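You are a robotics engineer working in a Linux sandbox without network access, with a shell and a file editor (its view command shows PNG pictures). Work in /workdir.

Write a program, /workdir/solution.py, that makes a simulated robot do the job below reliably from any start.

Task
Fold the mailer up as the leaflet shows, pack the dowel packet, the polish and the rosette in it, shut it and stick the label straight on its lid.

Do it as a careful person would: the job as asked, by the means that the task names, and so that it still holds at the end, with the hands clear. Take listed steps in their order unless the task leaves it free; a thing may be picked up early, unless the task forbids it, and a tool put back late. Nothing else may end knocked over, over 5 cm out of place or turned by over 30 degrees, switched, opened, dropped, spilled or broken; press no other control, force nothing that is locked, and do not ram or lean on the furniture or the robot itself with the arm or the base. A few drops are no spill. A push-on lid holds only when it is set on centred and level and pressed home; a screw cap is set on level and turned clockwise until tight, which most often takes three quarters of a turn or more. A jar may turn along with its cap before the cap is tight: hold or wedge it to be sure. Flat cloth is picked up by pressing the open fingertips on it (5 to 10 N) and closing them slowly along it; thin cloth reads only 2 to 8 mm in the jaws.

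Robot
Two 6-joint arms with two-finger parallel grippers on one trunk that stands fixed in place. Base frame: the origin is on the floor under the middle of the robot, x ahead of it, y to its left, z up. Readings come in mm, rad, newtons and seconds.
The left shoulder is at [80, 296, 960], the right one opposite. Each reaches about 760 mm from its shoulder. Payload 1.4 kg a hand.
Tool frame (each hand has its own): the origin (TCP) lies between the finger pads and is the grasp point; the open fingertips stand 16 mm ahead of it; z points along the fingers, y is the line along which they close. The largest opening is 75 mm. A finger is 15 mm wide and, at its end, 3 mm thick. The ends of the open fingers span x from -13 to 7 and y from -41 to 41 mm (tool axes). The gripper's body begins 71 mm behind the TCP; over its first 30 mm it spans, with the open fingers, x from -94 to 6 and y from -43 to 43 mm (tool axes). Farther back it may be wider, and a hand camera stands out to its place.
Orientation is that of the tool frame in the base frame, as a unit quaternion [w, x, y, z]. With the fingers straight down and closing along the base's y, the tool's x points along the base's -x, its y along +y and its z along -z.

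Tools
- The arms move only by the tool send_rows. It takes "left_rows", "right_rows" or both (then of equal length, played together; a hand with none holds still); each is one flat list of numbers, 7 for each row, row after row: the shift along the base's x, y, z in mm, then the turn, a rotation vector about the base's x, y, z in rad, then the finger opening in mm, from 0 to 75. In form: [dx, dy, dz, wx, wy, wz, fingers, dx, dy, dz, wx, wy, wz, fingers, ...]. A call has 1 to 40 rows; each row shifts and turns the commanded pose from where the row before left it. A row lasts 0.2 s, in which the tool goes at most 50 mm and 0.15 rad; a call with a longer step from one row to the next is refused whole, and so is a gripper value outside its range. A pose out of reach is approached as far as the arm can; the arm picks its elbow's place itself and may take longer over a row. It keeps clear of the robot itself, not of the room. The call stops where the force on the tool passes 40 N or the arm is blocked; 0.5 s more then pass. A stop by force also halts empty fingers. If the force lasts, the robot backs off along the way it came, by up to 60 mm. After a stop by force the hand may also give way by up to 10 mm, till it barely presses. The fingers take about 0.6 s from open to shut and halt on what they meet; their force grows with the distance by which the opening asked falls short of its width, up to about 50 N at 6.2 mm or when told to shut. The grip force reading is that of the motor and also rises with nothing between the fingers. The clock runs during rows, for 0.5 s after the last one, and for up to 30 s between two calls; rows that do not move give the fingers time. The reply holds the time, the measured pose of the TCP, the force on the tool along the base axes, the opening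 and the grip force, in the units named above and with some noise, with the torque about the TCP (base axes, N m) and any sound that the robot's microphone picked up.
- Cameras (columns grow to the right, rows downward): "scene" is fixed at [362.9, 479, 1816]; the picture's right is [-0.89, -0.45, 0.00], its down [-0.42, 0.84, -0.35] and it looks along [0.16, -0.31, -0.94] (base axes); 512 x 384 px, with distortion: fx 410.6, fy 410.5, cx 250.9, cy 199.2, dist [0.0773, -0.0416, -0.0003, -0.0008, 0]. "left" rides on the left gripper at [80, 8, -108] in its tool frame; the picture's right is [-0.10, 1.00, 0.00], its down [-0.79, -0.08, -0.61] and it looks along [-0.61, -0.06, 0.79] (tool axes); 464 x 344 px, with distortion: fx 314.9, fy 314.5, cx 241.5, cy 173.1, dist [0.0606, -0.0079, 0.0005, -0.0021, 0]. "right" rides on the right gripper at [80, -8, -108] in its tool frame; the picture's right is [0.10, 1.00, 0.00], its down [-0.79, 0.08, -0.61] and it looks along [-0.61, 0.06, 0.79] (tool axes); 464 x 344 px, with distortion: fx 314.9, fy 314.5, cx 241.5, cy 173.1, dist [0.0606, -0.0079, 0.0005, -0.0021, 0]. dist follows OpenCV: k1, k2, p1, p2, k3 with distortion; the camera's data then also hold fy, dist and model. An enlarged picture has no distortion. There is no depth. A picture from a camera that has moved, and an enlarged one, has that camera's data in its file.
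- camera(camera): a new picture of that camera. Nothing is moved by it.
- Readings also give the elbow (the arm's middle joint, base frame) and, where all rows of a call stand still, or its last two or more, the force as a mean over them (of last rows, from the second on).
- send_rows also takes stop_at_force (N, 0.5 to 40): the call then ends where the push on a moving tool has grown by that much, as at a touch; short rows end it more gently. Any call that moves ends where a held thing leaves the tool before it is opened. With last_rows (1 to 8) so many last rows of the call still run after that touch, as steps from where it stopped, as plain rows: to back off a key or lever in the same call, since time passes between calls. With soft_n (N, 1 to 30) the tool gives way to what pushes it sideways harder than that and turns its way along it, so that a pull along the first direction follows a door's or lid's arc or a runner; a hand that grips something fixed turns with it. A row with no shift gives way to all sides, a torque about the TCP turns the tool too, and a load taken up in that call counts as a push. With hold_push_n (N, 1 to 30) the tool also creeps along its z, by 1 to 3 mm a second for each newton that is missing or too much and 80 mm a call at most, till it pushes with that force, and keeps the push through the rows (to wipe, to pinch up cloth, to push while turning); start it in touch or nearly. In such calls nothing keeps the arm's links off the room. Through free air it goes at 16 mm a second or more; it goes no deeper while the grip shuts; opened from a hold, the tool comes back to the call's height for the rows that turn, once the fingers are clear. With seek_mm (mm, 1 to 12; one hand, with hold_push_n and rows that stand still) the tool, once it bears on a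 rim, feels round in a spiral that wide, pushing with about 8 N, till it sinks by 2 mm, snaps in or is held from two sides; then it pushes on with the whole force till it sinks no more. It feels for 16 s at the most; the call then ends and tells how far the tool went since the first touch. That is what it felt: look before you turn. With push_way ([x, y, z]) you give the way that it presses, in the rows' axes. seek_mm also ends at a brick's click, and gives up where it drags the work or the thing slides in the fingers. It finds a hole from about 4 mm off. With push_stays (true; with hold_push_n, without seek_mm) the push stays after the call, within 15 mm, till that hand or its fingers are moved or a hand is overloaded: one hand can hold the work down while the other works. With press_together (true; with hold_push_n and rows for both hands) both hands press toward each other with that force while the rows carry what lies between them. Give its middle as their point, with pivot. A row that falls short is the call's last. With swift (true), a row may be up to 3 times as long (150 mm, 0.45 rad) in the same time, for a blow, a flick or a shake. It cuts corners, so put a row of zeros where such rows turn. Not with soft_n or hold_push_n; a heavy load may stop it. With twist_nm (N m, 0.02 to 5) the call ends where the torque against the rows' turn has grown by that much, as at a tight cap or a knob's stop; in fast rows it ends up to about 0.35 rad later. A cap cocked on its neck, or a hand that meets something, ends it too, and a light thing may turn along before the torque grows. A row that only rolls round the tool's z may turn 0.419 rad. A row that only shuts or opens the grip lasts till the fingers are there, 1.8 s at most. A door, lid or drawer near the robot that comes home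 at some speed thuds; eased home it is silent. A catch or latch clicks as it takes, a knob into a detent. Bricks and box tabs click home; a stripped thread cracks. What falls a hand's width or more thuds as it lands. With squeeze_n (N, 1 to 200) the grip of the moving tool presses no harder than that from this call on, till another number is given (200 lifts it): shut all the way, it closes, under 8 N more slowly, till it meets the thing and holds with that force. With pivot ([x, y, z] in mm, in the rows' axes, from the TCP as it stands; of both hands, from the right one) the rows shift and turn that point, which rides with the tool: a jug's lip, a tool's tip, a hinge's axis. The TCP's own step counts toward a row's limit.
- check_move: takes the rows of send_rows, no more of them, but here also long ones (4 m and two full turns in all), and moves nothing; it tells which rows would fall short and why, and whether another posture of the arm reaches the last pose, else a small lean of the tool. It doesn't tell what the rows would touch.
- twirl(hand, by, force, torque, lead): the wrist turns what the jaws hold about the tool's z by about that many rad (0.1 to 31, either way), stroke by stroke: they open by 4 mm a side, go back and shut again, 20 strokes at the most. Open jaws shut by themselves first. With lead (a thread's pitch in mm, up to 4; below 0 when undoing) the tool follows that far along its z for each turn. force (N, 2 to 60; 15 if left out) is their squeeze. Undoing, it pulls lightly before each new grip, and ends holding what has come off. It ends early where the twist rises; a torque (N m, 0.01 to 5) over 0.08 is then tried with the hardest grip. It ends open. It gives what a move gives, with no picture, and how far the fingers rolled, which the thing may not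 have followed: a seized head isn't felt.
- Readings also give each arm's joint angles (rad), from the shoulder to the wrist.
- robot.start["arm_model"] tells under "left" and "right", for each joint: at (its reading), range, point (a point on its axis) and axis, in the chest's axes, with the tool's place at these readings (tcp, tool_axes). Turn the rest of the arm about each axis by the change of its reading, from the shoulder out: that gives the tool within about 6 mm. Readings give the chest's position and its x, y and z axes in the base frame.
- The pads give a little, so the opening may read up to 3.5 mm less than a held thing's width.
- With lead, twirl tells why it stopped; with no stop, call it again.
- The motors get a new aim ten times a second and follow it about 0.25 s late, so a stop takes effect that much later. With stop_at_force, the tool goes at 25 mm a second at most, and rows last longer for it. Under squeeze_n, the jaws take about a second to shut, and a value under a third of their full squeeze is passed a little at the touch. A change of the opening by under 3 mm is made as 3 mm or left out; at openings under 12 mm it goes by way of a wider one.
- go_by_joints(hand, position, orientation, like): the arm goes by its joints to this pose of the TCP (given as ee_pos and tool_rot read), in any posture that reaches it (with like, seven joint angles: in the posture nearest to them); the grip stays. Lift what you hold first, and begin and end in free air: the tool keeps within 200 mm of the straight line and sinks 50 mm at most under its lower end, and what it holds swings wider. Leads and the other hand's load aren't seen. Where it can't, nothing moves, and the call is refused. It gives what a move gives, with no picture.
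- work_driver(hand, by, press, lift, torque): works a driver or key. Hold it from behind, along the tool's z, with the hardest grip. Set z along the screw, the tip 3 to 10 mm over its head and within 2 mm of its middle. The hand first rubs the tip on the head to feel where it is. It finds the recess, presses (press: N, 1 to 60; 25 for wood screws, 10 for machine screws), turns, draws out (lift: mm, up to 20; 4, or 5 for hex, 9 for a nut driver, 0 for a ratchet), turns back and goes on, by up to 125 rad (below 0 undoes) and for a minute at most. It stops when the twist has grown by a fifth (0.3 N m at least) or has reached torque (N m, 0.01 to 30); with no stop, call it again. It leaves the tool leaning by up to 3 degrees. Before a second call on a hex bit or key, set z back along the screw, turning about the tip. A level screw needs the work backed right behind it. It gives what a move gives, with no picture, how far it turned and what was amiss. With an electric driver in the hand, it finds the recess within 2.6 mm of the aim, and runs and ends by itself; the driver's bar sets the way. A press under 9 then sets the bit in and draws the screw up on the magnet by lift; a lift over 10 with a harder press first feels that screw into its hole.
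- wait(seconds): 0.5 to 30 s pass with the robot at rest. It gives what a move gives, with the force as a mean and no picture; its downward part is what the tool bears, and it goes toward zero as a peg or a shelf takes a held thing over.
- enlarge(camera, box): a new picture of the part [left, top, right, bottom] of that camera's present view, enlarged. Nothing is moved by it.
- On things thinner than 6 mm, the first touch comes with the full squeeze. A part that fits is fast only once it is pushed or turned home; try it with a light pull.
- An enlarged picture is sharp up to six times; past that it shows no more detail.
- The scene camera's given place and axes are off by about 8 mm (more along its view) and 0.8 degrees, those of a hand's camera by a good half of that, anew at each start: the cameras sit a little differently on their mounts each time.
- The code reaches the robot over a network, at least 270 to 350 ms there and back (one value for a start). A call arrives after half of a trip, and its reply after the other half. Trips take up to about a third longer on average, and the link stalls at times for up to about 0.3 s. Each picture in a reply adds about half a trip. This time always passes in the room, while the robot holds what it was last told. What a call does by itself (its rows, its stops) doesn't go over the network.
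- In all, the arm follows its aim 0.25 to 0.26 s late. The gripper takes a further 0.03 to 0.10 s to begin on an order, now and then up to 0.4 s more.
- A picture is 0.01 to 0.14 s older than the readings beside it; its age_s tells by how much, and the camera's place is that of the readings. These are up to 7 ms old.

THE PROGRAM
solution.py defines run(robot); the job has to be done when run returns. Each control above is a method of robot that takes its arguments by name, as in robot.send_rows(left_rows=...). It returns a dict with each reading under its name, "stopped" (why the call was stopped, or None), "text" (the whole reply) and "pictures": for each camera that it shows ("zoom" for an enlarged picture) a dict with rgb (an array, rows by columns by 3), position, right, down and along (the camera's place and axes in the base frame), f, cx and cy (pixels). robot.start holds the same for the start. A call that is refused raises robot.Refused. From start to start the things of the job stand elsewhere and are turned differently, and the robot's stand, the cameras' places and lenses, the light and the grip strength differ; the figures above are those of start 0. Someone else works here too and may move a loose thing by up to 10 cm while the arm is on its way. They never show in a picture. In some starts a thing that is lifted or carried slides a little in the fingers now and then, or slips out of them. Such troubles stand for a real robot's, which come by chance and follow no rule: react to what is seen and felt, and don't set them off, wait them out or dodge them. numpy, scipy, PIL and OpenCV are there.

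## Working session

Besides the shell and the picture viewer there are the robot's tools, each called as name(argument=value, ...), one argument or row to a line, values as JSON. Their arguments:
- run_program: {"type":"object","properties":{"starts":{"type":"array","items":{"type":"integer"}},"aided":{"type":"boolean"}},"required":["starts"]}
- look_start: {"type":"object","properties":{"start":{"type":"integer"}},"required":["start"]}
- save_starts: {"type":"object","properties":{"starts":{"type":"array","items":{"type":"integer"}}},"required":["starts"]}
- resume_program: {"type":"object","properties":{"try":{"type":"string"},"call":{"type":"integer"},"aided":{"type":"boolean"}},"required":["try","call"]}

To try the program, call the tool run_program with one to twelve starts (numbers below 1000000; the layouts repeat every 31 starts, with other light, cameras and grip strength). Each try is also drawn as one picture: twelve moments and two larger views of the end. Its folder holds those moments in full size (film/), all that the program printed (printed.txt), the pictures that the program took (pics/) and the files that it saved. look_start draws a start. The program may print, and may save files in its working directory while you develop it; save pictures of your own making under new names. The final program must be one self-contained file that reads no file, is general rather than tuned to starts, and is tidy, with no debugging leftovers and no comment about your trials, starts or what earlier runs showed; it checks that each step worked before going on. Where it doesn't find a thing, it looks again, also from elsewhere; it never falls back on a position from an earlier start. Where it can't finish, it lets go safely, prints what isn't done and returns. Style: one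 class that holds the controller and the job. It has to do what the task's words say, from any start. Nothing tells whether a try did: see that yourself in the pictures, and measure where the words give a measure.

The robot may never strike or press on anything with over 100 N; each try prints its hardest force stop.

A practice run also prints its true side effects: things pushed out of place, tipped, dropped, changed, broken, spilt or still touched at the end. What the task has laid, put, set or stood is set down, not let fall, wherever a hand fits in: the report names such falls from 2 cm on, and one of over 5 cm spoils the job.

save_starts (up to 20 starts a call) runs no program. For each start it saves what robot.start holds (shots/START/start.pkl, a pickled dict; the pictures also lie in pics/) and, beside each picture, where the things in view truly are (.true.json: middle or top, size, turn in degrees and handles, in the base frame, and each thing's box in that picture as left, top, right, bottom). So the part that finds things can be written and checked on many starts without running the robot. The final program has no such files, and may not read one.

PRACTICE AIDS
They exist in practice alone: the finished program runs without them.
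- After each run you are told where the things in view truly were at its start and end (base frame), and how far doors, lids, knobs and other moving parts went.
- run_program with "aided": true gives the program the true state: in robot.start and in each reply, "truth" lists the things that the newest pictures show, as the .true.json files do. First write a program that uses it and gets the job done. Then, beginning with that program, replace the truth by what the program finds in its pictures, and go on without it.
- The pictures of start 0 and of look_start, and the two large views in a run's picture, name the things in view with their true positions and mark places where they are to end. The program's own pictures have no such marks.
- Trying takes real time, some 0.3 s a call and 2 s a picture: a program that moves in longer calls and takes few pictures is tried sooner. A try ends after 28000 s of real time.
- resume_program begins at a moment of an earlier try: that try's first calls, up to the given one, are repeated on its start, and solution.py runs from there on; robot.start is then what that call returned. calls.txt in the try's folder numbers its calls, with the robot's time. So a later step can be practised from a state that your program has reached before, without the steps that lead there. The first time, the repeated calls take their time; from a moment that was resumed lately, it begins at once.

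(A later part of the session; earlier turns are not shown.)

```bash
cd /workdir/dev; sed -n 322,459p src/10_head.py; sed -n 1,120p src/20_arm.py
```

```text
def panel_frames(angles):
    """For each panel, the turn and shift that take it from the flat blank to its folded place."""
    frames = {"base": (np.eye(3), np.zeros(3))}
    for name in NAMES[1:]:
        panel = PANELS[name]
        R, t = frames[panel["parent"]]
        folded = R @ turn(panel["axis"], angles[name])
        frames[name] = folded, t + (R - folded) @ panel["hinge"]
    return frames


def card_points(angles):
    return np.concatenate([PANELS[name]["points"] @ R.T + t for name, (R, t) in panel_frames(angles).items()])


def placed(angles, name, point):
    """Where a point of a panel, given in the flat blank's frame, has got to."""
    R, t = panel_frames(angles)[name]
    return R @ point + t


def touching(angles, name, point, R, lead):
    """Where a pad's tip is when its finger touches a panel's face near a point on it, and the way that it pushes.

    The finger is the one on the side of the tool's y given by lead; with lead 0 the fingers are shut."""
    (axes, shift), face = panel_frames(angles)[name], -1 if point[2] else 1
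    finger = np.concatenate([FINGER * [1, side, 1] for side in ([lead] if lead else [1, -1])]) @ R.T @ axes
    depth = (face * finger[over(name, finger + point), 2]).max(initial=0)
    return axes @ (point - face * depth * Z) + shift, face * axes[:, 2]


def sole(R, opening=0.0):
    """How far the fingers' lowest corner lies below the middle of their tips, for one or many sets of axes."""
    return -(np.concatenate([FINGER * [1, s, 1] + s * opening / 2 * Y for s in (1, -1)]) @ R[..., 2, :].T).min(0)


def finger_gap(card, tips, Rs, openings):
    """How near the fingers come to a tree of the card's points, up to 7 mm, in one or many poses."""
    local = np.concatenate([FINGER * [1, s, 1] + np.multiply.outer(openings, [s * Y / 2]) for s in (1, -1)], -2)
    return card.query(tips[..., None, :] + local @ Rs.swapaxes(-1, -2), distance_upper_bound=7)[0].min(-1, initial=7)


def limited(v, most):
    return v * min(1, most / (np.linalg.norm(v) + 1e-9))


def span(rest):
    """How far a crease that rests at an angle bends on before it gives way."""
    return max(rest, 0) * (1 / KEEPS - 1) + GIVE


def spring(name, rest, angle):
    """The moment with which a crease resists at an angle."""
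    return PANELS[name]["moment"] * np.clip((angle - rest) / span(rest), 0.02, 1)


def sprung(angle):
    """The angle to which a crease springs back from this one."""
    return KEEPS * (angle - GIVE)


def bowed(angles, names, point, push):
    """The angles of the creases between a push on a point and the crease that it works on."""
    panels = {name: PANELS[name] for name in names}
    return {name: angles[name] + span(angles[name]) * min(push * (point - p["hinge"]) @ p["out"] / p["moment"], 1)
            for name, p in panels.items()}


def needed_press(holds, tips, forces):
    """How hard each of some points must be held down, for the mailer neither to slide nor to tip under these pushes."""
    twist = np.abs(cross(tips - holds[:, None], forces)[..., 2]) / np.where(np.abs(holds[:, :1]) < 93.2, 90, 45)
    press = (forces[:, 2] + (np.linalg.norm(forces[:, :2], axis=1) + twist) / 0.55).max(1)
    for way, edge in ((X, 93.2), (-X, 93.2), (Y, 51.6), (-Y, 51.6)):
        tipping = (forces[:, 2] * (edge - tips @ way) + forces @ way * tips[:, 2]).max()
        lever = edge - holds @ way
        hinged = tipping + forces[:, 2].max() * 60 * (lever < -53) - 65
        press = np.maximum(press, np.where(lever > 0, (tipping - 50) / np.maximum(lever, 1), hinged))
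    return press


def side_wall(side, outer, bend):
    """A side wall's three angles, from the first and the sum of the other two."""
    top = np.interp(bend, (0, 75, 180), (0, 72, 86))
    return {f"{side} outer wall": outer, f"{side} wall top": top, f"{side} inner wall": bend - top}


def bend_of(angles, side):
    return angles[f"{side} wall top"] + angles[f"{side} inner wall"]


def row_and_ears(side):
    return [f"{side} {part}" for part in ("outer wall", "back ear", "front ear")]


def locked(angles, side):
    return angles[f"{side} outer wall"] > 80 and bend_of(angles, side) > 160


def pushed_back(angles):
    """The folds with an open lid as far back as a hand that reaches under it may push it."""
    return {**angles, "lid": 23} if 23 < angles["lid"] < 50 else angles


def stop(tip, R, opening=0.0, folds=None, force=0 * Z):
    """A pose on a hand's way in the box's frame, with the folds that have changed by then and the push it takes."""
    return dict(tip=tip, R=R, opening=opening, folds=folds or {}, force=force)


def shifted(way, shift):
    return [{**s, "tip": s["tip"] + shift} for s in way]


def fold(name, lay_out, action, *outcomes):
    """A step of the folding: its name, what lays out its work, its action, and the angles that should or may come of it."""
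    return name, lay_out, action, outcomes


def cast(origin, directions, frames):
    """The panel that each ray meets first (-1 for none), and how far off."""
    first, distance = np.full(len(directions), -1), np.full(len(directions), 1e5)
    for name, (R, t) in frames.items():
        o, d = (origin - t) @ R, directions @ R
        far = ((CARD if o[2] > CARD / 2 else 0) - o[2]) / np.where(d[:, 2] == 0, 1e-9, d[:, 2])
        hit = over(name, o + far[:, None] * d) & (far > 0) & (far < distance)
        first[hit], distance[hit] = NAMES.index(name), far[hit]
    return first, distance


def box_frame(place):
    return turn(Z, place[2]), vec(place[0], place[1], TABLE)


class Failure(Exception):
    """A step that could not be done."""


class MailerJob:
    """The controller of both arms, and the job."""

    def __init__(self, robot):
        self.robot = robot
        self.now = robot.start
        self.lens = robot.start["pictures"]
        self.rng = np.random.default_rng(0)
        self.chain, self.mount, self.fix, self.apex = {}, {}, {}, {}
        self.aim, self.command, self.friction, self.doubt, self.way, self.grip = {}, {}, {}, {}, {}, {}
        self.scene_fix, self.corrected = np.zeros(6), {hand: 0 * Z for hand in SIDES}
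        self.sightings, self.away = [], list(SIDES)
        self.place, self.angles = None, dict.fromkeys(NAMES[1:], 0.0)
        self.best, self.tries, self.clicks = dict(self.angles), Counter(), 0
        self.edge, self.end, self.clutter, self.things = 0.0, -1000.0, np.zeros((0, 3)), {}
        self.label, self.feeder, self.packed, self.carried = None, np.zeros((0, 3)), {}, {}
        self.map_room()
        for hand in SIDES:
            self.chain[hand] = self.read_chain(robot.start["arm_model"][hand])
            self.fix[hand] = np.zeros(len(ARM_ERRORS))
            self.chain[hand]["zero"] += self.chain[hand]["at"] - self.solve(hand, *self.true_pose(
                hand, self.chain[hand]["at"])[:2])[0]
            self.fix[hand] = ARM_USUAL.copy()
            self.aim[hand], self.command[hand] = self.joints(hand), self.joints(hand)
            self.friction[hand], self.doubt[hand], self.way[hand] = FRICTION.copy(), np.diag(DOUBT ** 2), np.zeros(6)
            self.grip[hand] = 75.0
            p, R = self.forward(hand, self.aim[hand])[:2]
            self.mount[hand] = R.T @ (self.lens[hand]["position"] - p), R.T @ camera_axes(self.lens[hand])

    # ---------------------------------------------------------------- kinematics

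    def read_chain(self, model):
        lift = vec(*self.now["chest position"]).round(-1)
        axes, points = unit(np.array(model["axis"], float)[JOINTS]), np.array(model["point"])[JOINTS] + lift
        u, _, vt = np.linalg.svd(np.array(model["tool_axes"], float).T)
        tcp, wrist = np.array(model["tcp"]) + lift, points[4] + axes[4] * dot(points[5] - points[4], axes[4])
        foot = vec(*points[0, :2], points[1, 2])
        return dict(at=np.array(model["at"])[JOINTS], range=np.array(model["range"])[JOINTS], point=points, axis=axes,
                    tcp=tcp, R=u @ vt, foot=foot, hand=(tcp - wrist) @ u @ vt + TIP, zero=np.zeros(6),
                    sign=np.where([1, 0, 0, 0, 1, 1], -np.sign(axes[0, 2]), 1),
                    bones=np.linalg.norm(np.diff([foot, *points[1:4], wrist], axis=0), axis=1))

    def forward(self, hand, q):
        """TCP pose by the motors' model, with the joints' points and axes."""
        c = self.chain[hand]
        R, t, points, axes = np.eye(3), np.zeros(3), [], []
        for point, axis, angle in zip(c["point"], c["axis"], q - c["at"]):
            points.append(R @ point + t)
            axes.append(R @ axis)
            R = R @ exp(axis * angle)
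            t = points[-1] - R @ point
        return R @ c["tcp"] + t, R @ c["R"], np.array(points), np.array(axes)

    def true_pose(self, hand, q, fix=None):
        """Fingertip pose with the calibration applied, and its Jacobian."""
        fix = self.fix[hand] if fix is None else fix
        p, R, points, axes = self.forward(hand, q + fix[:6])
        sag = fix[18:21] * levers(p, R, points, axes) / 100
        move = sag @ cross(axes[1:4], p - points[1:4]) + fix[21:25] @ unit(np.diff(points[:5], axis=0))
        tilt = exp(fix[9:12])
        R = tilt @ exp(sag @ axes[1:4]) @ R
        tip = tilt @ (p + move - MIDDLE) + MIDDLE + fix[6:9] + R @ TIP
        return tip, R, np.vstack([cross(axes, p + R @ TIP - points).T, axes.T])

    def solve(self, hand, tips, Rs):
        """Rough joint angles for many poses at once, and how far they keep from the joints' limits."""
        c, fix = self.chain[hand], self.fix[hand]
        tilt, (offset, upper, fore, knuckle) = exp(fix[9:12]), c["bones"] + fix[21:25]
        Rs = tilt.T @ Rs
        w = (tips - MIDDLE - fix[6:9]) @ tilt + MIDDLE - Rs @ c["hand"] - c["foot"]
        out = unit(w * [1, 1, 0])
        side, z = cross(Z, out), Rs[..., 2]
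        pitch = np.arctan2(dot(z, out), z[..., 2]) % (2 * np.pi)
        r, h = dot(w, out) - offset - knuckle * np.sin(pitch), w[..., 2] - knuckle * np.cos(pitch)
        bend = np.arccos(np.clip((r * r + h * h - upper ** 2 - fore ** 2) / (2 * upper * fore), -1, 1))
        lean = np.arctan2(r, h) - np.arctan2(fore * np.sin(bend), upper + fore * np.cos(bend))
        q = np.stack([-np.arctan2(out[..., 1], out[..., 0]), lean, bend, pitch - lean - bend,
                      np.arcsin(np.clip(dot(z, side), -1, 1)),
                      np.arctan2(-dot(Rs[..., 0], side), dot(Rs[..., 1], side))], -1)
        q = q * c["sign"] + c["zero"] - fix[:6]
        low, high = c["range"].T
        return q, np.minimum(np.minimum(q - low, high - q).min(-1), bend - 0.3)

    def balls(self, hand, q, opening):
        """Centres of the balls that cover an arm, for many joint angles at once."""
        c, fix = self.chain[hand], self.fix[hand]
        a = np.moveaxis((q + fix[:6] - c["zero"]) * c["sign"], -1, 0)[..., None]
        out = X * np.cos(a[0]) - Y * np.sin(a[0])
        side = cross(Z, out)
        bones = c["bones"] + fix[21:25]
        points = [c["foot"] + bones[0] * out]
        for length, pitch in zip(bones[1:], np.cumsum(a[1:4], 0)):
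            along = out * np.sin(pitch) + Z * np.cos(pitch)
            points.append(points[-1] + length * along)
        z, y = along * np.cos(a[4]) + side * np.sin(a[4]), side * np.cos(a[4]) - along * np.sin(a[4])
        y = y * np.cos(a[5]) + cross(y, z) * np.sin(a[5])
        local = HAND[:, :3] + c["hand"] + np.multiply.outer(opening, HAND[:, 3])[..., None] * Y / 2
        links = [points[i] + u * (points[i + 1] - points[i]) + off * cross(along, side) for i, u, off, _ in ARM]
        centres = np.concatenate([points[3][..., None, :] + local @ np.stack([cross(y, z), y, z], -2),
                                  np.stack(links, -2)], -2)
        return (centres - MIDDLE) @ exp(fix[9:12]).T + MIDDLE + fix[6:9]

    def inverse(self, hand, tip, R, q=None):
        """Joint angles for a true fingertip pose."""
        weight = vec(1, 1, 1, 120, 120, 120)
        low, high = self.chain[hand]["range"].T + [[0.03], [-0.03]]
        low[2] += 0.25
        q = np.clip(self.solve(hand, tip, R)[0] if q is None else q, low, high)
        for _ in range(30):
            p1, R1, J = self.true_pose(hand, q)
            e = np.r_[tip - p1, log(R @ R1.T)] * weight
            if np.linalg.norm(e) < 0.05:
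                break
            J = J * weight[:, None]
            step = np.linalg.solve(J.T @ J + 10 * np.eye(6), J.T @ e)
            q = np.clip(q + step * min(1.0, 0.4 / np.abs(step).max()), low, high)
        if np.linalg.norm(e) > 5:
            raise Failure(f"the {hand} hand cannot reach {np.round(tip)}")
        return q
```

```bash
cd /workdir/dev; cat src/50_plan.py
```

```text
    # ---------------------------------------------------------------- planning

    def lay_out(self, angles, creases, script, choices, *holds):
        """All ways to work on some creases, one for each (drawback, settings), and all holds for the other hand.

        Ways in which the fingers come near card that these creases do not carry count as worse."""
        ways = [script(*settings) for _, *settings in choices]
        cards = [card_points({**angles, **s["folds"]}) for s in ways[0]]
        work = {key: np.array([[s[key] for s in way] for way in ways], float) for key in ("tip", "R", "opening", "force")}
        gap, carried = np.full(len(ways), 7.0), np.any([RIDES[name] for name in creases], 0)[SOURCE]
        for i, card in enumerate(cards):
            card = cKDTree(card[~carried & (card[:, 2] > 2 * CARD)])
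            gap = np.minimum(gap, finger_gap(card, *(work[key][:, i] for key in ("tip", "R", "opening"))))
        return dict(work, settings=choices, ways=ways, cards=[cKDTree(card) for card in cards], hands=list(SIDES), unheld=0, gap=gap,
                    cost=[choice[0] for choice in choices] + (7 - gap) ** 2, holds=holds and self.clear_of(holds, cards))

    @staticmethod
    def presses(areas, height=CARD, count=12000):
        """Ways to press on one of some areas, each given by its x and y limits and its drawback; and their level."""
        rng = np.random.default_rng(1)
        opening = rng.choice((0.0, 36.0, 62.0), count)
        angles = rng.uniform((0, -58, -180), (360, 58, 180), (count, 3))
        angles[opening > 0, 2] = 0
        Rs = Rotation.from_euler("ZYZ", angles, degrees=True).as_matrix() @ DOWN
        area, half = np.array(areas, float)[rng.integers(len(areas), size=count)], np.abs(Rs[:, :2, 1].T * opening / 2).T
        low, high = np.sort(area[:, :4].reshape(-1, 2, 2)).transpose(2, 0, 1) + [half, -half]
        tips = np.c_[low + rng.random((count, 2)) * (high - low), height + sole(Rs)]
        holds = dict(tip=np.stack([tips, tips + 10 * Z - 35 * Rs[..., 2]], 1), R=np.stack([Rs, Rs], 1),
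                     opening=np.c_[opening, opening], cost=np.abs(angles[:, 1]) / 15 + area[:, 4] + 2 * (opening == 0),
                     pressed=np.ones(count))
        return {key: value[(high >= low).all(1)] for key, value in holds.items()}, height + 6

    @staticmethod
    def clamps(sides=(), front=False, lid=None):
        """Ways to hold finished walls, or a lid with this frame by an edge, between the jaws; and their level."""
        if lid:
            found = [(lid[0] @ vec(s * 66, y, CARD / 2) + lid[1], -85 * R[:, 2], R, abs(slope - 35) / 10 + (165 - y) / 10)
                     for s, y, slope, flip in product((1, -1), (145, 155, 165), range(15, 60, 10), (1, -1))
                     for R in [lid[0] @ tool_axes(vec(-s * cos(slope), -sin(slope), 0), flip * Z)] if R[2, 0] > 0 or y < 150]
        else:
            spots = [(vec(SIDES[side] * 89.7, y, 42), X) for side, y in product(sides, range(-30, 13, 6))]
            spots += [(vec(s * x, -51.6, 42), Y) for x in range(22, 65, 7) for s in (1, -1) if front]
            found = [(tip + up * Z, (28 - up) * Z - 40 * R[:, 2] * [1, 1, 0] if front else 25 * (Z - R[:, 2]), R, abs(lean) / 20 + up)
                     for (tip, across), up, lean, flip in product(spots, (0, 4) if front else (0,), range(-60, 61, 5), (1, -1))
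                     for R in [pusher(across, 0, lean, flip)]]
        tips, backs, Rs, costs = (np.array(part) for part in zip(*found))
        return dict(tip=np.stack([tips, tips + backs], 1), R=np.stack([Rs, Rs], 1), opening=np.full((len(tips), 2), CLAMP),
                    cost=costs, pressed=0 * costs), 300 if lid else 60

    @staticmethod
    def props(count=4000):
        """Ways to stand the shut fingers against the back wall, so that they nudge the mailer ahead; and their level."""
        x, z, *angles = np.random.default_rng(1).uniform((-45, 30, -60, -65, -180), (45, 46, -12, 65, 180), (count, 5)).T
        Rs = Rotation.from_euler("XYZ", np.transpose(angles), degrees=True).as_matrix() @ DOWN
        corner = sole(turn(X, 90) @ Rs)
        tips = np.c_[x, 50 + corner, z]
        return dict(tip=np.stack([tips, tips + 14 * Y - 35 * Rs[..., 2]], 1), R=np.stack([Rs, Rs], 1),
                    opening=np.zeros((count, 2)), cost=np.abs(x) / 8 + corner / 4, pressed=np.zeros(count)), 58

    @staticmethod
    def clear_of(kinds, cards):
        """Those of some kinds of holds that keep clear of the card as it moves, and of all of it above their level."""
        swept, clear = cKDTree(np.unique(np.concatenate(cards).round(), axis=0)), []
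        moving = [card[np.abs(card - cards[0]).max(1) > 1] for card in cards]
        for holds, level in kinds:
            local = HAND[:, :3] + np.multiply.outer(holds["opening"][:, 0] / 2, HAND[:, 3])[..., None] * Y
            balls = holds["tip"][:, :, None] + (local @ holds["R"][:, 0].transpose(0, 2, 1))[:, None]
            gap = swept.query(balls, distance_upper_bound=80)[0] - CARD / 2 + TOUCH[:len(HAND)] - HAND[:, 4]
            avoided = cKDTree(np.concatenate(moving + [cards[0][cards[0][:, 2] > level]]))
            fingers = avoided.query(balls[:, :, :22], distance_upper_bound=40)[0] - HAND[:22, 4]
            k = np.flatnonzero((gap.min((1, 2)) > 4) & (fingers.min((1, 2)) > 5))[:700]
            if holds["opening"][0, 0] == CLAMP:
                k = k[finger_gap(cKDTree(cards[0]), holds["tip"][k, 0], holds["R"][k, 0], CLAMP) > 5]
            clear.append({key: value[k] for key, value in holds.items()})
        return dict({key: np.concatenate([holds[key] for holds in clear]) for key in clear[0]}, cards=[swept, swept])

    def rate(self, hand, options, place):
        """The options that this hand can do at a place: their numbers, their room to spare and the arm's balls."""
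        M, origin = box_frame(place)
        q, slack = self.solve(hand, origin + options["tip"] @ M.T, M @ options["R"])
        k = np.flatnonzero(slack.min(1) > 0.07)
        balls = self.balls(hand, q[k], options["opening"][k])
        spare = 80 * slack[k].min(1)
        for i, card in enumerate(options["cards"]):
            spare = np.minimum(spare, self.gaps(balls[:, i], card, place, touch=TOUCH).min(1))
        return k[spare > 3], spare[spare > 3], balls[spare > 3]

    def choose(self, work, place):
        """The best hand, way and hold for a piece of work at a place, or None."""
        holds, best, (M, origin) = work["holds"], dict(score=-np.inf), box_frame(place)
        for hand in work["hands"]:
            k, spare, balls = self.rate(hand, work, place)
            if len(k) and holds:
                j, free, others = self.rate(OTHER[hand], holds, place)
                free = np.minimum(free, origin[0] + holds["tip"][j, 0] @ M[0] - self.edge - 5)
                if not len(j):
                    continue
                first = np.argsort(holds["cost"][j] - np.minimum(free, 15))[:300]
                j, free, others = j[first], free[first], others[first]
                q = self.solve(OTHER[hand], origin + holds["tip"][j, 0] @ M.T, M @ holds["R"][j, 0])[0]
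                give, hardest = self.pressing(OTHER[hand], q)
            merits = np.minimum(spare, 15) - work["cost"][k]
            for i in np.argsort(-merits)[:12]:
                plan = dict(settings=work["settings"][k[i]], hand=hand, way=work["ways"][k[i]], score=merits[i])
                if merits[i] <= best["score"]:
                    break
                if not holds:
                    best = plan
                    continue
                path = balls[i, work["unheld"]:].reshape(-1, 3)
                radii = np.resize(RADII, len(path))
                apart = (cdist(others[:, 0].reshape(-1, 3), path) - radii).min(1).reshape(len(j), -1)
                apart = np.minimum((apart - RADII).min(1) - 6, free)
                pressed = holds["pressed"][j]
                press = pressed * needed_press(holds["tip"][j, 0], work["tip"][k[i]], work["force"][k[i]])
                force = pressed * np.minimum(np.clip(1.7 * press, 15, 22), hardest)
                scores = merits[i] + np.minimum(apart, 15) - 15 - holds["cost"][j] - np.maximum(press - 0.55 * force, 0)
                scores[(apart < 3) | (press > 1.1 * force)] = -np.inf
                for n in np.argsort(-scores)[:8]:
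                    if scores[n] <= best["score"]:
                        break
                    hold = [stop(tip, holds["R"][j[n], 0], holds["opening"][j[n], 0]) for tip in holds["tip"][j[n]]]
                    # The robot keeps the arms clear of itself as they are commanded, not as they stand.
                    sunk = self.balls(OTHER[hand], q[n] + force[n] * give[n], 0.0)
                    if ((np.minimum(self.clearance(sunk), (cdist(sunk, path) - radii).min(1)) - RADII)[22:UPPER_ARM] > 0).all():
                        best = dict(plan, hold=hold, press=force[n], score=scores[n])
        return best if "way" in best else None

    def pressing(self, hand, q):
        """For many postures: how far the joints give for each newton that the tips press down, and the most they can press."""
        tips = self.balls(hand, q[:, None] + 1e-3 * np.eye(7, 6), 0.0)[:, :, 0]
        J = 1e3 * (tips[:, :6] - tips[:, 6:])
        give = -J[..., 2] / STIFFNESS
        return give, (MOST_LAG - 20) / np.linalg.norm((give[..., None] * J).sum(1), axis=1)

    def handles(self):
        """Grips by which the mailer can be slid: a press on it, the fingers spread in the notch, or the front wall."""
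        angle = self.angles["front wall"]
        if self.angles["lid"] + self.angles["back wall"] > 165:
            return [stop(vec(0, 0, LABEL_SPOT[2] + 3), None)]
        if angle < 14:
            notches = [stop(vec(0, -105, 4), pusher(X, 0, lean, flip), 18) for lean, flip in product((-2, -12), (1, -1))]
            return [stop(vec(0, y, CARD + 3), None) for y in (0, -75)] + notches * (angle < 5)
        if angle < 60:
            notch = PANELS["front wall"]["hinge"] + turn(X, -angle) @ vec(0, -46.5, 0)
            return [stop(notch + R @ vec(-7, 0, 8), R, 17) for roll, pitch in product((0, -16, 16), (-18, 0, 18))
                    for R in [turn(Y, roll) @ turn(X, pitch) @ tool_axes(-Z, X)]]
        spots = [(-30, 0, 0), (30, 25, 0), (-30, -25, 0)] + [(30, 0, 90 - angle)] * int(angle < 80)
        fronts = [stop(placed(self.angles, "front wall", vec(x, -95, CARD / 2)) + 8 * R[:, 2], R, CLAMP)
                  for flip, (x, lean, tilt) in product((-1, 1), spots) for R in [pusher(Y, tilt, lean, flip)]]
        sides = [stop(vec(s * 89.7, y, z), pusher(X, 0, lean, flip), CLAMP) for (y, z, lean, flip), (side, s) in
                 product(((-14, 40, 40, -1), (-27, 40, 25, -1), (-12, 46, 25, 1), (0, 46, 30, 1)), SIDES.items())
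                 if locked(self.angles, side)]
        return fronts + sides

    def handle_pose(self, hand, grip, Ms, origins):
        tips = origins + Ms @ grip["tip"]
        return tips, reaching(self.chain[hand]["foot"], tips) if grip["R"] is None else Ms @ grip["R"]

    def routes(self):
        """All places to which the mailer can be slid, what that costs, and a function that gives the legs there."""
        axes = [self.place[i] + step * np.arange(np.floor((low - self.place[i]) / step), (high - self.place[i]) / step + 1)
                for i, (low, high, step) in enumerate([(self.edge - 20, 580, 15), (-130, 440, 15)])]
        axes.append(self.place[2] + 7.5 * np.arange(48))
        cells = np.stack(np.meshgrid(*axes, indexing="ij"), -1)
        shape, cells = cells.shape[:3], cells.reshape(-1, 3)
        start = np.abs(cells - self.place).sum(1).argmin()
        Ms, origins = Rotation.from_euler("z", cells[:, 2:], degrees=True).as_matrix(), cells * [1, 1, 0] + TABLE * Z

        card = card_points(self.angles)
        balance = Ms[:, 0] @ card.mean(0) + origins[:, 0] - self.edge
        clearance = np.minimum(balance - 20, 30)
        rim = np.concatenate([PANELS[name]["rim"] @ R.T + t for name, (R, t) in panel_frames(self.angles).items()])
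        for point in rim[np.unique(np.round(rim / 20), axis=0, return_index=True)[1]]:
            points = Ms @ point + origins
            clearance = np.minimum(clearance, self.clearance(points) - 3)
        valid = np.flatnonzero(clearance >= min(10, clearance[start] - 2))

        tree, edges = cKDTree(card_points(pushed_back(self.angles))), []
        grips = [grip for grip in self.handles() if grip["R"] is None
                 or (tree.query(grip["tip"] + HAND[22:, :3] @ grip["R"].T)[0] > HAND[22:, 4] + 6).all()
                 and (grip["opening"] < 20 or finger_gap(tree, grip["tip"], grip["R"], grip["opening"]) > 5)]
        modes = list(product(sorted(SIDES.keys() - self.carried), grips[:9]))
        if not modes:
            raise Failure("the mailer offers no hold by which to slide it")
        size, number = len(cells), np.arange(len(cells)).reshape(shape)
        for m, (hand, grip) in enumerate(modes, 1):
            tips, Rs = self.handle_pose(hand, grip, Ms[valid], origins[valid])
            q, slack = self.solve(hand, tips, Rs)
            slack = np.minimum(slack, self.solve(hand, tips - 45 * Rs[..., 2], Rs)[1])
            k = (slack > 0.08) & ((grip["R"] is not None) | (cells[valid, 2] == cells[start, 2]))
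            k &= (grip["R"] is not None) | (origins[valid, 0] + Ms[valid, 0] @ grip["tip"] > self.edge + 15)
            balls = self.balls(hand, q[k], grip["opening"])
            wrist = (balls[:, len(HAND):][:, :3] - origins[valid[k], None]) @ Ms[valid[k]]
            k[k] = (self.gaps(balls, touch=TOUCH).min(1) > 5) & (tree.query(wrist, distance_upper_bound=52)[0] > 52).all(1)
            usable = np.zeros(size, bool)
            usable[valid[k]] = True
            here = valid[k]
            edges += [(here, here + m * size, np.full(len(here), 300.0 + m)), (here + m * size, here, np.ones(len(here)))]
            for step in product((-1, 0, 1), repeat=3):
                there = np.roll(number, step, (0, 1, 2)).ravel()[here]
                ok = usable[there] & (np.abs(cells[there] - cells[here])[:, :2].max(1) < 16) & any(step)
                weight = np.linalg.norm(np.multiply(step, (15, 15, 20))) * (1 + (30 - clearance[there[ok]]) / 10)
                edges.append((here[ok] + m * size, there[ok] + m * size, weight))
        a, b, weight = (np.concatenate(part) for part in zip(*edges))
        cost, previous = dijkstra(csr_matrix((weight, (a, b)), ((len(modes) + 1) * size,) * 2), indices=start,
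                                  return_predecessors=True)
        k = np.flatnonzero(np.isfinite(cost[:size]) & (clearance > 14) & (balance > 50))

        def first_leg(i):
            nodes = [k[i]]
            if k[i] == start:
                return None
            while nodes[0] != start:
                nodes.insert(0, previous[nodes[0]])
            nodes = np.array(nodes[1:])
            end = np.flatnonzero(nodes < size)[0]
            path = cells[nodes[:end] % size]
            path[:, 2] = np.unwrap(path[:, 2], period=360)
            return *modes[nodes[0] // size - 1], path

        return cells[k], cost[k] + 15 * (30 - clearance[k]), first_leg

    def best_place(self, works, places, costs):
        """The number of the place that suits the first piece of work and as many of the next as can be."""
        def reach(hand, options):
            few = self.rng.permutation(len(options["tip"]))[:40]
            tips = origins[going, None, None] + np.einsum("pij,wsj->pwsi", Ms[going], options["tip"][few, 1::3])
            slack = self.solve(hand, tips, Ms[going, None, None] @ options["R"][few, 1::3])[1].min(2)
            return np.clip(slack - 0.05, 0, 0.2).sum(1)

        pool = self.rng.permutation(len(places))[:2500]
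        Ms = Rotation.from_euler("z", places[pool, 2:], degrees=True).as_matrix()
        origins, ease, going = places[pool] * [1, 1, 0] + TABLE * Z, -costs[pool] / 1500, np.ones(len(pool), bool)
        for work in works:
            best = np.zeros(len(pool))
            best[going] = np.max([np.minimum(reach(hand, work), 2 * reach(OTHER[hand], work["holds"]) if work["holds"] else 2)
                                  for hand in work["hands"]], 0)
            going &= best > 0
            ease += going * (2 + np.minimum(best, 2) / 2)
        tried, best = [], (0, None)
        for i in pool[np.argsort(-ease)]:
            if len(tried) >= (40 if best[0] > 50 * len(works) else 120):
                break
            if any(np.abs(np.r_[places[i, :2] - p[:2], 3 * wrap(places[i, 2] - p[2])]).max() < 25 for p in tried):
                continue
            tried.append(places[i])
            total = -costs[i] / 150
            for n, work in enumerate(works):
                plan = total + 75 * (len(works) - n) > best[0] and self.choose(work, places[i])
                if not plan:
                    break
                total += 60 + plan["score"]
            if total > best[0]:
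                best = total, i
        self.note("best", best[0], len(works), len(tried))
        return best[1]
```

```bash
cd /workdir/dev; cat src/70_do.py
```

```text
    # ---------------------------------------------------------------- working on the card

    def at(self, tip, R=None, opening=None, force=None, **_):
        """A stop for a move, from its values in the box's frame."""
        M, origin = box_frame(self.place)
        pushes = force is not None and force.any()
        return origin + M @ tip, None if R is None else M @ R, opening, M @ force if pushes else None

    def tip(self, hand):
        M, origin = box_frame(self.place)
        return (self.pose(hand)[0] - origin) @ M

    def touch_down(self, hand, tip):
        """Lower the fingers till they bear on what lies at about this place; tells how much higher they are."""
        self.move(hand, self.at(tip + 8 * Z), step=12, exact=3)
        self.move(hand, self.at(tip + 3 * Z), exact=1.2)
        self.move(hand, self.at(tip, force=-3 * Z), self.at(tip, force=-5 * Z))
        self.st(hand, "touch")
        return (self.tip(hand)[2] - tip[2]) * Z

    def take_hold(self, hand, hold, force):
        """Press the mailer down with a force or, with none, clamp it or prop it."""
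        tip = hold["tip"]
        if force:
            self.move(hand, self.at(tip + 5 * Z), step=12, exact=2.5)
            if not self.move(hand, *(self.at(tip, force=-share * force * Z) for share in (0, 0.3, 0.6, 1)), step=6):
                raise Failure(f"the {hand} hand cannot hold the mailer down")
        elif hold["opening"] == CLAMP:
            if self.move(hand, self.at(tip), step=12, exact=1.5):
                self.move(hand, (None, None, 0), rest=2)
            if not 0.8 < self.width(hand) < 15:
                raise Failure(f"the {hand} hand missed its hold")
        else:
            self.move(hand, self.at(tip + 10 * Y), step=12, exact=1.5)
            self.move(hand, self.at(tip), step=3, rest=2)

    def let_go(self, hand, hold):
        if hold[0]["opening"] == CLAMP:
            self.move(hand, (None, None, CLAMP), rest=1)
        self.move(hand, self.at(hold[0]["tip"] + 4 * Z), self.at(**hold[1]), step=12)

    def follow(self, hand, way, extra=None):
        """Go along a way stop by stop, adding to an extra push where the fingers lag; tells how many stops were reached."""
        extra = 0 * Z if extra is None else extra
        for i, s in enumerate(way):
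            for again in (True, False):
                free = self.move(hand, self.at(**{**s, "force": s["force"] + extra}), step=12)
                self.st(hand, f"{[round(a) for a in s['folds'].values()]} plan {s['force'].round(1)} extra {extra.round(1)}")
                self.watch()
                lag = s["tip"] - self.tip(hand)
                if np.linalg.norm(lag) > (26 if free and again else 17 if free or again else 7):
                    return i
                J = box_frame(self.place)[0].T @ self.true_pose(hand, self.aim[hand])[2][:3]
                extra[:] = limited(extra + 0.7 * np.linalg.solve(J / STIFFNESS @ J.T + 0.3 * np.eye(3), lag), 3)
                if np.linalg.norm(lag) < (3 if s is way[-1] or not free else 12):
                    break
        return len(way)

    def swing(self, hand, way):
        self.move(hand, self.at(**way[1]), step=12, exact=1.5)
        reached = self.follow(hand, way[2:])
        self.peek()
        self.retrace(hand, way[:reached + 3])

    def sweep(self, hand, way):
        """Push a stiff flap round, the harder the less it yields, and keep up with the holding hand as that gives way."""
        def target(s):
            held, axes = self.pose(OTHER[hand])
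            return rest + (held - rest) * [1, 1, 0] + exp(log(axes @ rest_axes.T) * Z) @ (self.at(**s)[0] - rest)

        (rest, rest_axes), extra = self.pose(OTHER[hand]), 0 * Z
        self.move(hand, self.at(**way[1]), step=12, exact=1.5)
        self.move(hand, self.at(way[2]["tip"]))
        for i in range(3, len(way)):
            _, R, _, force = self.at(**way[i])
            spin = cross(unit(self.at(**way[i - 1])[3]), unit(force))
            extra = exp(spin) @ extra
            for _ in range(4):
                self.move(hand, (target(way[i]), R, 0, force + extra), step=12)
                lag = cross(unit(spin), cross(target(way[i]) - self.pose(hand)[0], unit(spin)))
                outward = unit(cross(force, spin))
                self.st(hand, f"{[round(a) for a in way[i]['folds'].values()]} plan {way[i]['force'].round(1)} extra {(extra @ box_frame(self.place)[0]).round(1)} lag {lag @ unit(force):.1f}/{np.linalg.norm(lag):.1f} held {((target(way[i]) - self.at(**way[i])[0]) @ box_frame(self.place)[0]).round(1)}")
                self.watch()
                extra = limited(extra + 0.12 * lag - outward * max((extra + 0.12 * lag) @ outward - 0.8, 0), 4)
                if lag @ unit(force) < 3:
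                    break
            if lag @ unit(force) < -13:
                return self.move(hand, (self.pose(hand)[0] - 60 * R[:, 2],), step=10)
            if lag @ unit(force) > 10:
                break
        self.peek()
        self.retrace(hand, way[:i + 1])

    def retrace(self, hand, way):
        """Go back along a way, so that the card springs back gently."""
        self.move(hand, *(self.at(**{**s, "force": None}) for s in way[-2::-1]), step=25)

    def crease(self, hand, way):
        self.move(hand, self.at(**way[1]), step=12, exact=1.5)
        reached = self.follow(hand, way[2:-2])
        if reached < len(way) - 7:
            return self.retrace(hand, way[:reached + 3])
        self.move(hand, *(self.at(**s) for s in way[-2:]), step=10)
        self.peek()

    def roll(self, hand, way):
        """The jaws rise as they close on the double wall, so that its tab clears the base, and pinch it till it clicks."""
        self.move(hand, self.at(**way[1]), step=12, exact=1.5)
        inward, clicks = np.sign(way[6]["force"]) * X, self.clicks
        reached = self.follow(hand, way[2:6] + shifted(way[6:7], 6 * inward))
        way = shifted(way, np.clip((self.tip(hand) - way[6]["tip"]) @ inward - 1, -2, 5) * inward)
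        reached += self.follow(hand, way[7:-4]) if reached == 5 else 0
        if reached < len(way) - 7:
            tip, R = self.pose(hand)
            return self.move(hand, (tip, None, 74), (tip - 60 * R[:, 2],), step=8)
        self.move(hand, *(self.at(**s) for s in way[-4:-1]), step=2.5, rest=1, squeeze_n=20)
        for pinch in range(3):
            self.move(hand, (None, None, 0), rest=4, squeeze_n=20)
            self.st(hand, "pinched")
            self.peek()
            self.move(hand, self.at(self.tip(hand), force=-4 * Z), rest=2, step=3, squeeze_n=8)
            self.move(hand, self.at(self.tip(hand)), (None, None, 15), step=1.5, rest=2)
            self.st(hand, "eased")
            self.peek()
            if self.clicks > clicks:
                break
            self.move(hand, self.at(self.tip(hand) + 5 * Z, None, 18), step=3)
        self.move(hand, (None, None, way[-1]["opening"]), self.at(**way[-1]), step=8)

    def scoop(self, hand, way):
        way = shifted(way, self.touch_down(hand, way[1]["tip"]))
        self.move(hand, self.at(way[2]["tip"], force=1.3 * way[2]["force"] - 3 * Z), step=3, rest=2)
        self.st(hand, "loaded")
        self.move(hand, *(self.at(**s) for s in way[2:]), step=5, rest=2)
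        self.st(hand, "up")
        self.peek()
        self.move(hand, self.at(way[-1]["tip"]), self.at(way[-1]["tip"] - 25 * unit(way[2]["force"])), step=8)

    def spread_in_notch(self, hand, tip):
        """Set the shut fingers on the table in the flat front wall's notch and spread them; tells how much higher they are."""
        self.move(hand, self.at(tip + self.touch_down(hand, tip), None, 18, vec(0, 1.5, -4)), step=3, rest=2)
        self.st(hand, "spread")
        self.closeup(hand)
        return (self.tip(hand)[2] - tip[2]) * Z

    def lift_by_notch(self, hand, way):
        way = shifted(way, self.spread_in_notch(hand, way[1]["tip"]))
        self.follow(hand, way[3:])
        self.closeup(hand)
        self.peek()
        self.move(hand, *(self.at(**{**s, "force": None}) for s in way[-2:4:-1]))
        self.move(hand, (None, None, 0), rest=1)
        self.move(hand, self.at(self.tip(hand) + vec(0, -25, 25)))

    def squeeze_in(self, hand, way):
        """Take the tuck past the front wall, keeping up with the mailer as it yields; tells how far it has, or None."""
        extra, shift, i = 0 * Z, 0 * Z, 3
        for look in range(10 * (self.follow(hand, way[:4], extra) == 4)):
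            shift, tuck = self.wedged(hand, shift, way[i]["folds"])
            lag = way[i]["tip"] + shift - self.tip(hand)
            shift, i = shift - lag * X, i + (np.linalg.norm(lag[1:]) < 4 + look / 3)
            if tuck > 75 and i == len(way):
                return shift
            if tuck <= 75 or not self.follow(hand, shifted([way[i]], shift), extra):
                break
        return None

    def enter(self, hand, way):
        """One finger keeps the lid down while the other lets go of the tuck; if that stays inside, the lid is pressed home."""
        self.move(hand, self.at(**way[1]), step=12, exact=1.5)
        shift = self.squeeze_in(hand, way[2:9])
        if shift is not None and self.follow(hand, shifted(way[9:11], shift)) and self.wedged(hand, shift, way[10]["folds"])[1] > 86:
            self.follow(hand, shifted(way[11:], shift))
            self.move(hand, self.at(way[-1]["tip"] + shift, force=-6 * Z), rest=3)
            self.peek()
        self.move(hand, self.at(self.tip(hand), None, 70), self.at(self.tip(hand) + vec(0, -8, 25)), step=6)
        self.move(hand, self.at(**{**way[0], "opening": 70}))

    def fetch(self, name, grip):
        """Take a thing off the table with the right hand, unless it has been moved; tells whether it is held."""
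        middle = self.things[name]["middle"]
        tip, R = grip_pose(middle * [1, 1, 0] + TABLE * Z, *grip)
        self.go("right", tip + 70 * Z, R, 75)
        self.move("right", (tip + 38 * Z,), exact=2)
        pic = self.look("right")
        seen = self.find_things(pic).get(name)
        aside = np.linalg.norm(cross(unit(seen["middle"] - pic["at"]), middle - pic["at"])) if seen else np.inf
        self.note("before", name, aside, seen and ((seen["middle"] - middle).round(1), seen["match"]))
        if aside < 10 or self.tries[f"pack the {name}"] % 3 == 2 and not 16 < aside < np.inf:
            self.move("right", (tip + 20 * Z,), (tip,), step=8, exact=2)
            self.st("right", "round it")
            if self.pose("right")[0][2] - tip[2] < 6:
                self.move("right", (None, None, 0), rest=3, squeeze_n=11)
                self.st("right", "gripped")
            if not self.holding(name):
                self.move("right", (None, None, 75), rest=1)
        self.move("right", (tip + 70 * Z,), step=10)
        return self.holding(name)

    def put_back(self, thing, grip):
        tip, R = grip_pose(thing["middle"] * [1, 1, 0] + TABLE * Z, *grip)
        self.go("right", tip + 70 * Z, R, load=28)
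        self.move("right", (tip,), step=8, exact=2)
        self.move("right", (None, None, 75), rest=2)
        self.move("right", (tip + 70 * Z,))

    def holding(self, name):
        return any(size and -6 < self.width("right") - size < 5 for size in THINGS[name][:2])

    def set_down(self, name, plan):
        """Carry a thing into the tray and let go of it, unless it has slipped from the fingers."""
        way, (x, y, *_, yaw) = plan["way"], plan["settings"][1:]
        self.go("right", *self.at(**way[0])[:2], load=28)
        self.refine("right")
        self.move("right", self.at(way[1]["tip"]), exact=1.5)
        if not self.holding(name):
            return
        self.move("right", *(self.at(s["tip"]) for s in way[2:]), step=8, exact=2)
        self.st("right", "down")
        self.peek()
        self.packed[name] = block((x, y), THINGS[name], yaw) + (CARD - TABLE) * Z
        self.move("right", (None, None, self.width("right") + 9), rest=3)
        self.move("right", *(self.at(s["tip"]) for s in way[-2::-1]), step=8)

    def peel(self, hand, grip):
        """Take the label by its free end and peel it off the feeder; tells whether it is off."""
        tips, R = self.peel_way(*grip)
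        self.go(hand, tips[0], R, 34)
        self.move(hand, (tips[1],), exact=2)
        self.move(hand, (tips[2],), step=8, exact=1.5)
        self.move(hand, (tips[3], None, 0), step=2.2, rest=3)
        self.st(hand, "pinched")
        self.move(hand, *((tip,) for tip in tips[4:]), step=5)
        self.st(hand, "peeled")
        left = self.find_label(self.zoom(self.label[0], 330))
        return self.width(hand) > 0.15 or left is None or np.linalg.norm(left[0] - self.label[0]) > 10

    def lay(self, plan):
        """See how the label sits in the fingers and lay it on; the other hand keeps it down while the sticky finger leaves it."""
        hand, hold, (_, side, grip) = plan["hand"], plan["hold"], plan["settings"]
        self.note("plan", hand, plan["settings"], plan["score"], hold[0]["tip"], hold[0]["R"][:, 2], hold[0]["R"][:, 1], hold[0]["opening"], plan["press"])
        self.go(hand, *self.at(**plan["way"][0])[:2], load=70)
        self.refine(hand)
        self.move(hand, self.at(**plan["way"][1]), exact=1.5)
        way = self.lay_way(side, grip, *self.held_label(hand, side))
        for s in way[1:6]:
            self.move(hand, self.at(**s), step=5, exact=None if s is way[5] else 1.5)
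        self.carried = {}
        self.peek()
        try:
            self.go(OTHER[hand], *self.at(**hold[1])[:3])
            self.take_hold(OTHER[hand], hold[0], plan["press"])
            self.st(OTHER[hand], "hold")
            self.peek()
        finally:
            self.move(hand, self.at(**way[6]), step=3, rest=2)
            self.st(hand, "opened")
            self.move(hand, self.at(**way[7]), step=4)
            self.st(hand, "back")
            self.peek()
            self.move(hand, self.at(**way[8]))
        self.let_go(OTHER[hand], hold)

    def dab(self, hand, way):
        for s in way[1:-1]:
            self.move(hand, self.at(s["tip"] + 8 * Z), exact=3)
            self.move(hand, *(self.at(s["tip"], force=-force * Z) for force in (0, 3, 5)), step=4, rest=3)
            self.st(hand, "dab")
            self.move(hand, self.at(s["tip"] + 12 * Z), step=6)
        self.move(hand, self.at(**way[-1]))

    def carry_out(self, plan, action):
        """One hand holds the card, if need be, while the other works."""
        hand, hold = plan["hand"], plan.get("hold")
        self.note("plan", hand, plan["settings"], plan["score"], *((hold[0]["tip"], hold[0]["R"][:, 2], hold[0]["R"][:, 1], hold[0]["opening"], plan["press"]) if hold else ()))
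        self.park(*SIDES)
        if hold:
            self.go(OTHER[hand], *self.at(**hold[1])[:3])
            self.refine(OTHER[hand])
        try:
            if hold:
                self.take_hold(OTHER[hand], hold[0], plan["press"])
                self.st(OTHER[hand], "hold")
            self.go(hand, *self.at(**plan["way"][0])[:3])
            self.refine(hand)
            action(hand, plan["way"])
            self.park(hand)
        finally:
            if hold:
                self.let_go(OTHER[hand], hold)

    def slide(self, hand, grip, path):
        """Take the mailer by a handle and slide it through a row of places."""
        def pose(place):
            return self.handle_pose(hand, grip, *box_frame(place))

        self.park(OTHER[hand])
        tip, R = pose(self.place)
        pressed, spread = grip["R"] is None, 0 < grip["opening"] < 20
        free, held = (0, grip["opening"]) if spread else (grip["opening"], 0)
        self.go(hand, tip - 45 * R[:, 2], R, free)
        self.refine(hand)
        path = uniform_filter1d(np.r_[[self.place], path[1:], path[-1:]], 3, axis=0, mode="nearest")
        if spread and grip["tip"][2] < 5:
            grip = {**grip, "tip": grip["tip"] + self.spread_in_notch(hand, grip["tip"] * [1, 1, 0])}
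        elif not self.move(hand, pose(self.place), step=12, exact=None if pressed else 1.2):
            return self.move(hand, (tip - 45 * R[:, 2],))
        self.move(hand, (*pose(self.place), held, -6 * Z if pressed else None), rest=1)
        self.st(hand, "taken")
        for first in range(1, len(path), 4):
            if spread and self.width(hand) > held - 0.6 or not spread and not pressed and self.width(hand) < 0.8:
                break
            stops = []
            for place in path[first:first + 4]:
                ahead = unit(pose(place)[0] - pose(self.place)[0] + 1e-6)
                stops.append((*pose(place), held, 3 * ahead - 6 * Z if pressed else None))
                self.place = place
            self.move(hand, *stops, step=10)
            self.st(hand, "slid")
        tip, R = self.pose(hand)
        self.place = self.place + (tip - pose(self.place)[0]) * [1, 1, 0]
        self.move(hand, (tip, None, free), rest=1)
        self.move(hand, (tip - 35 * R[:, 2],))
```

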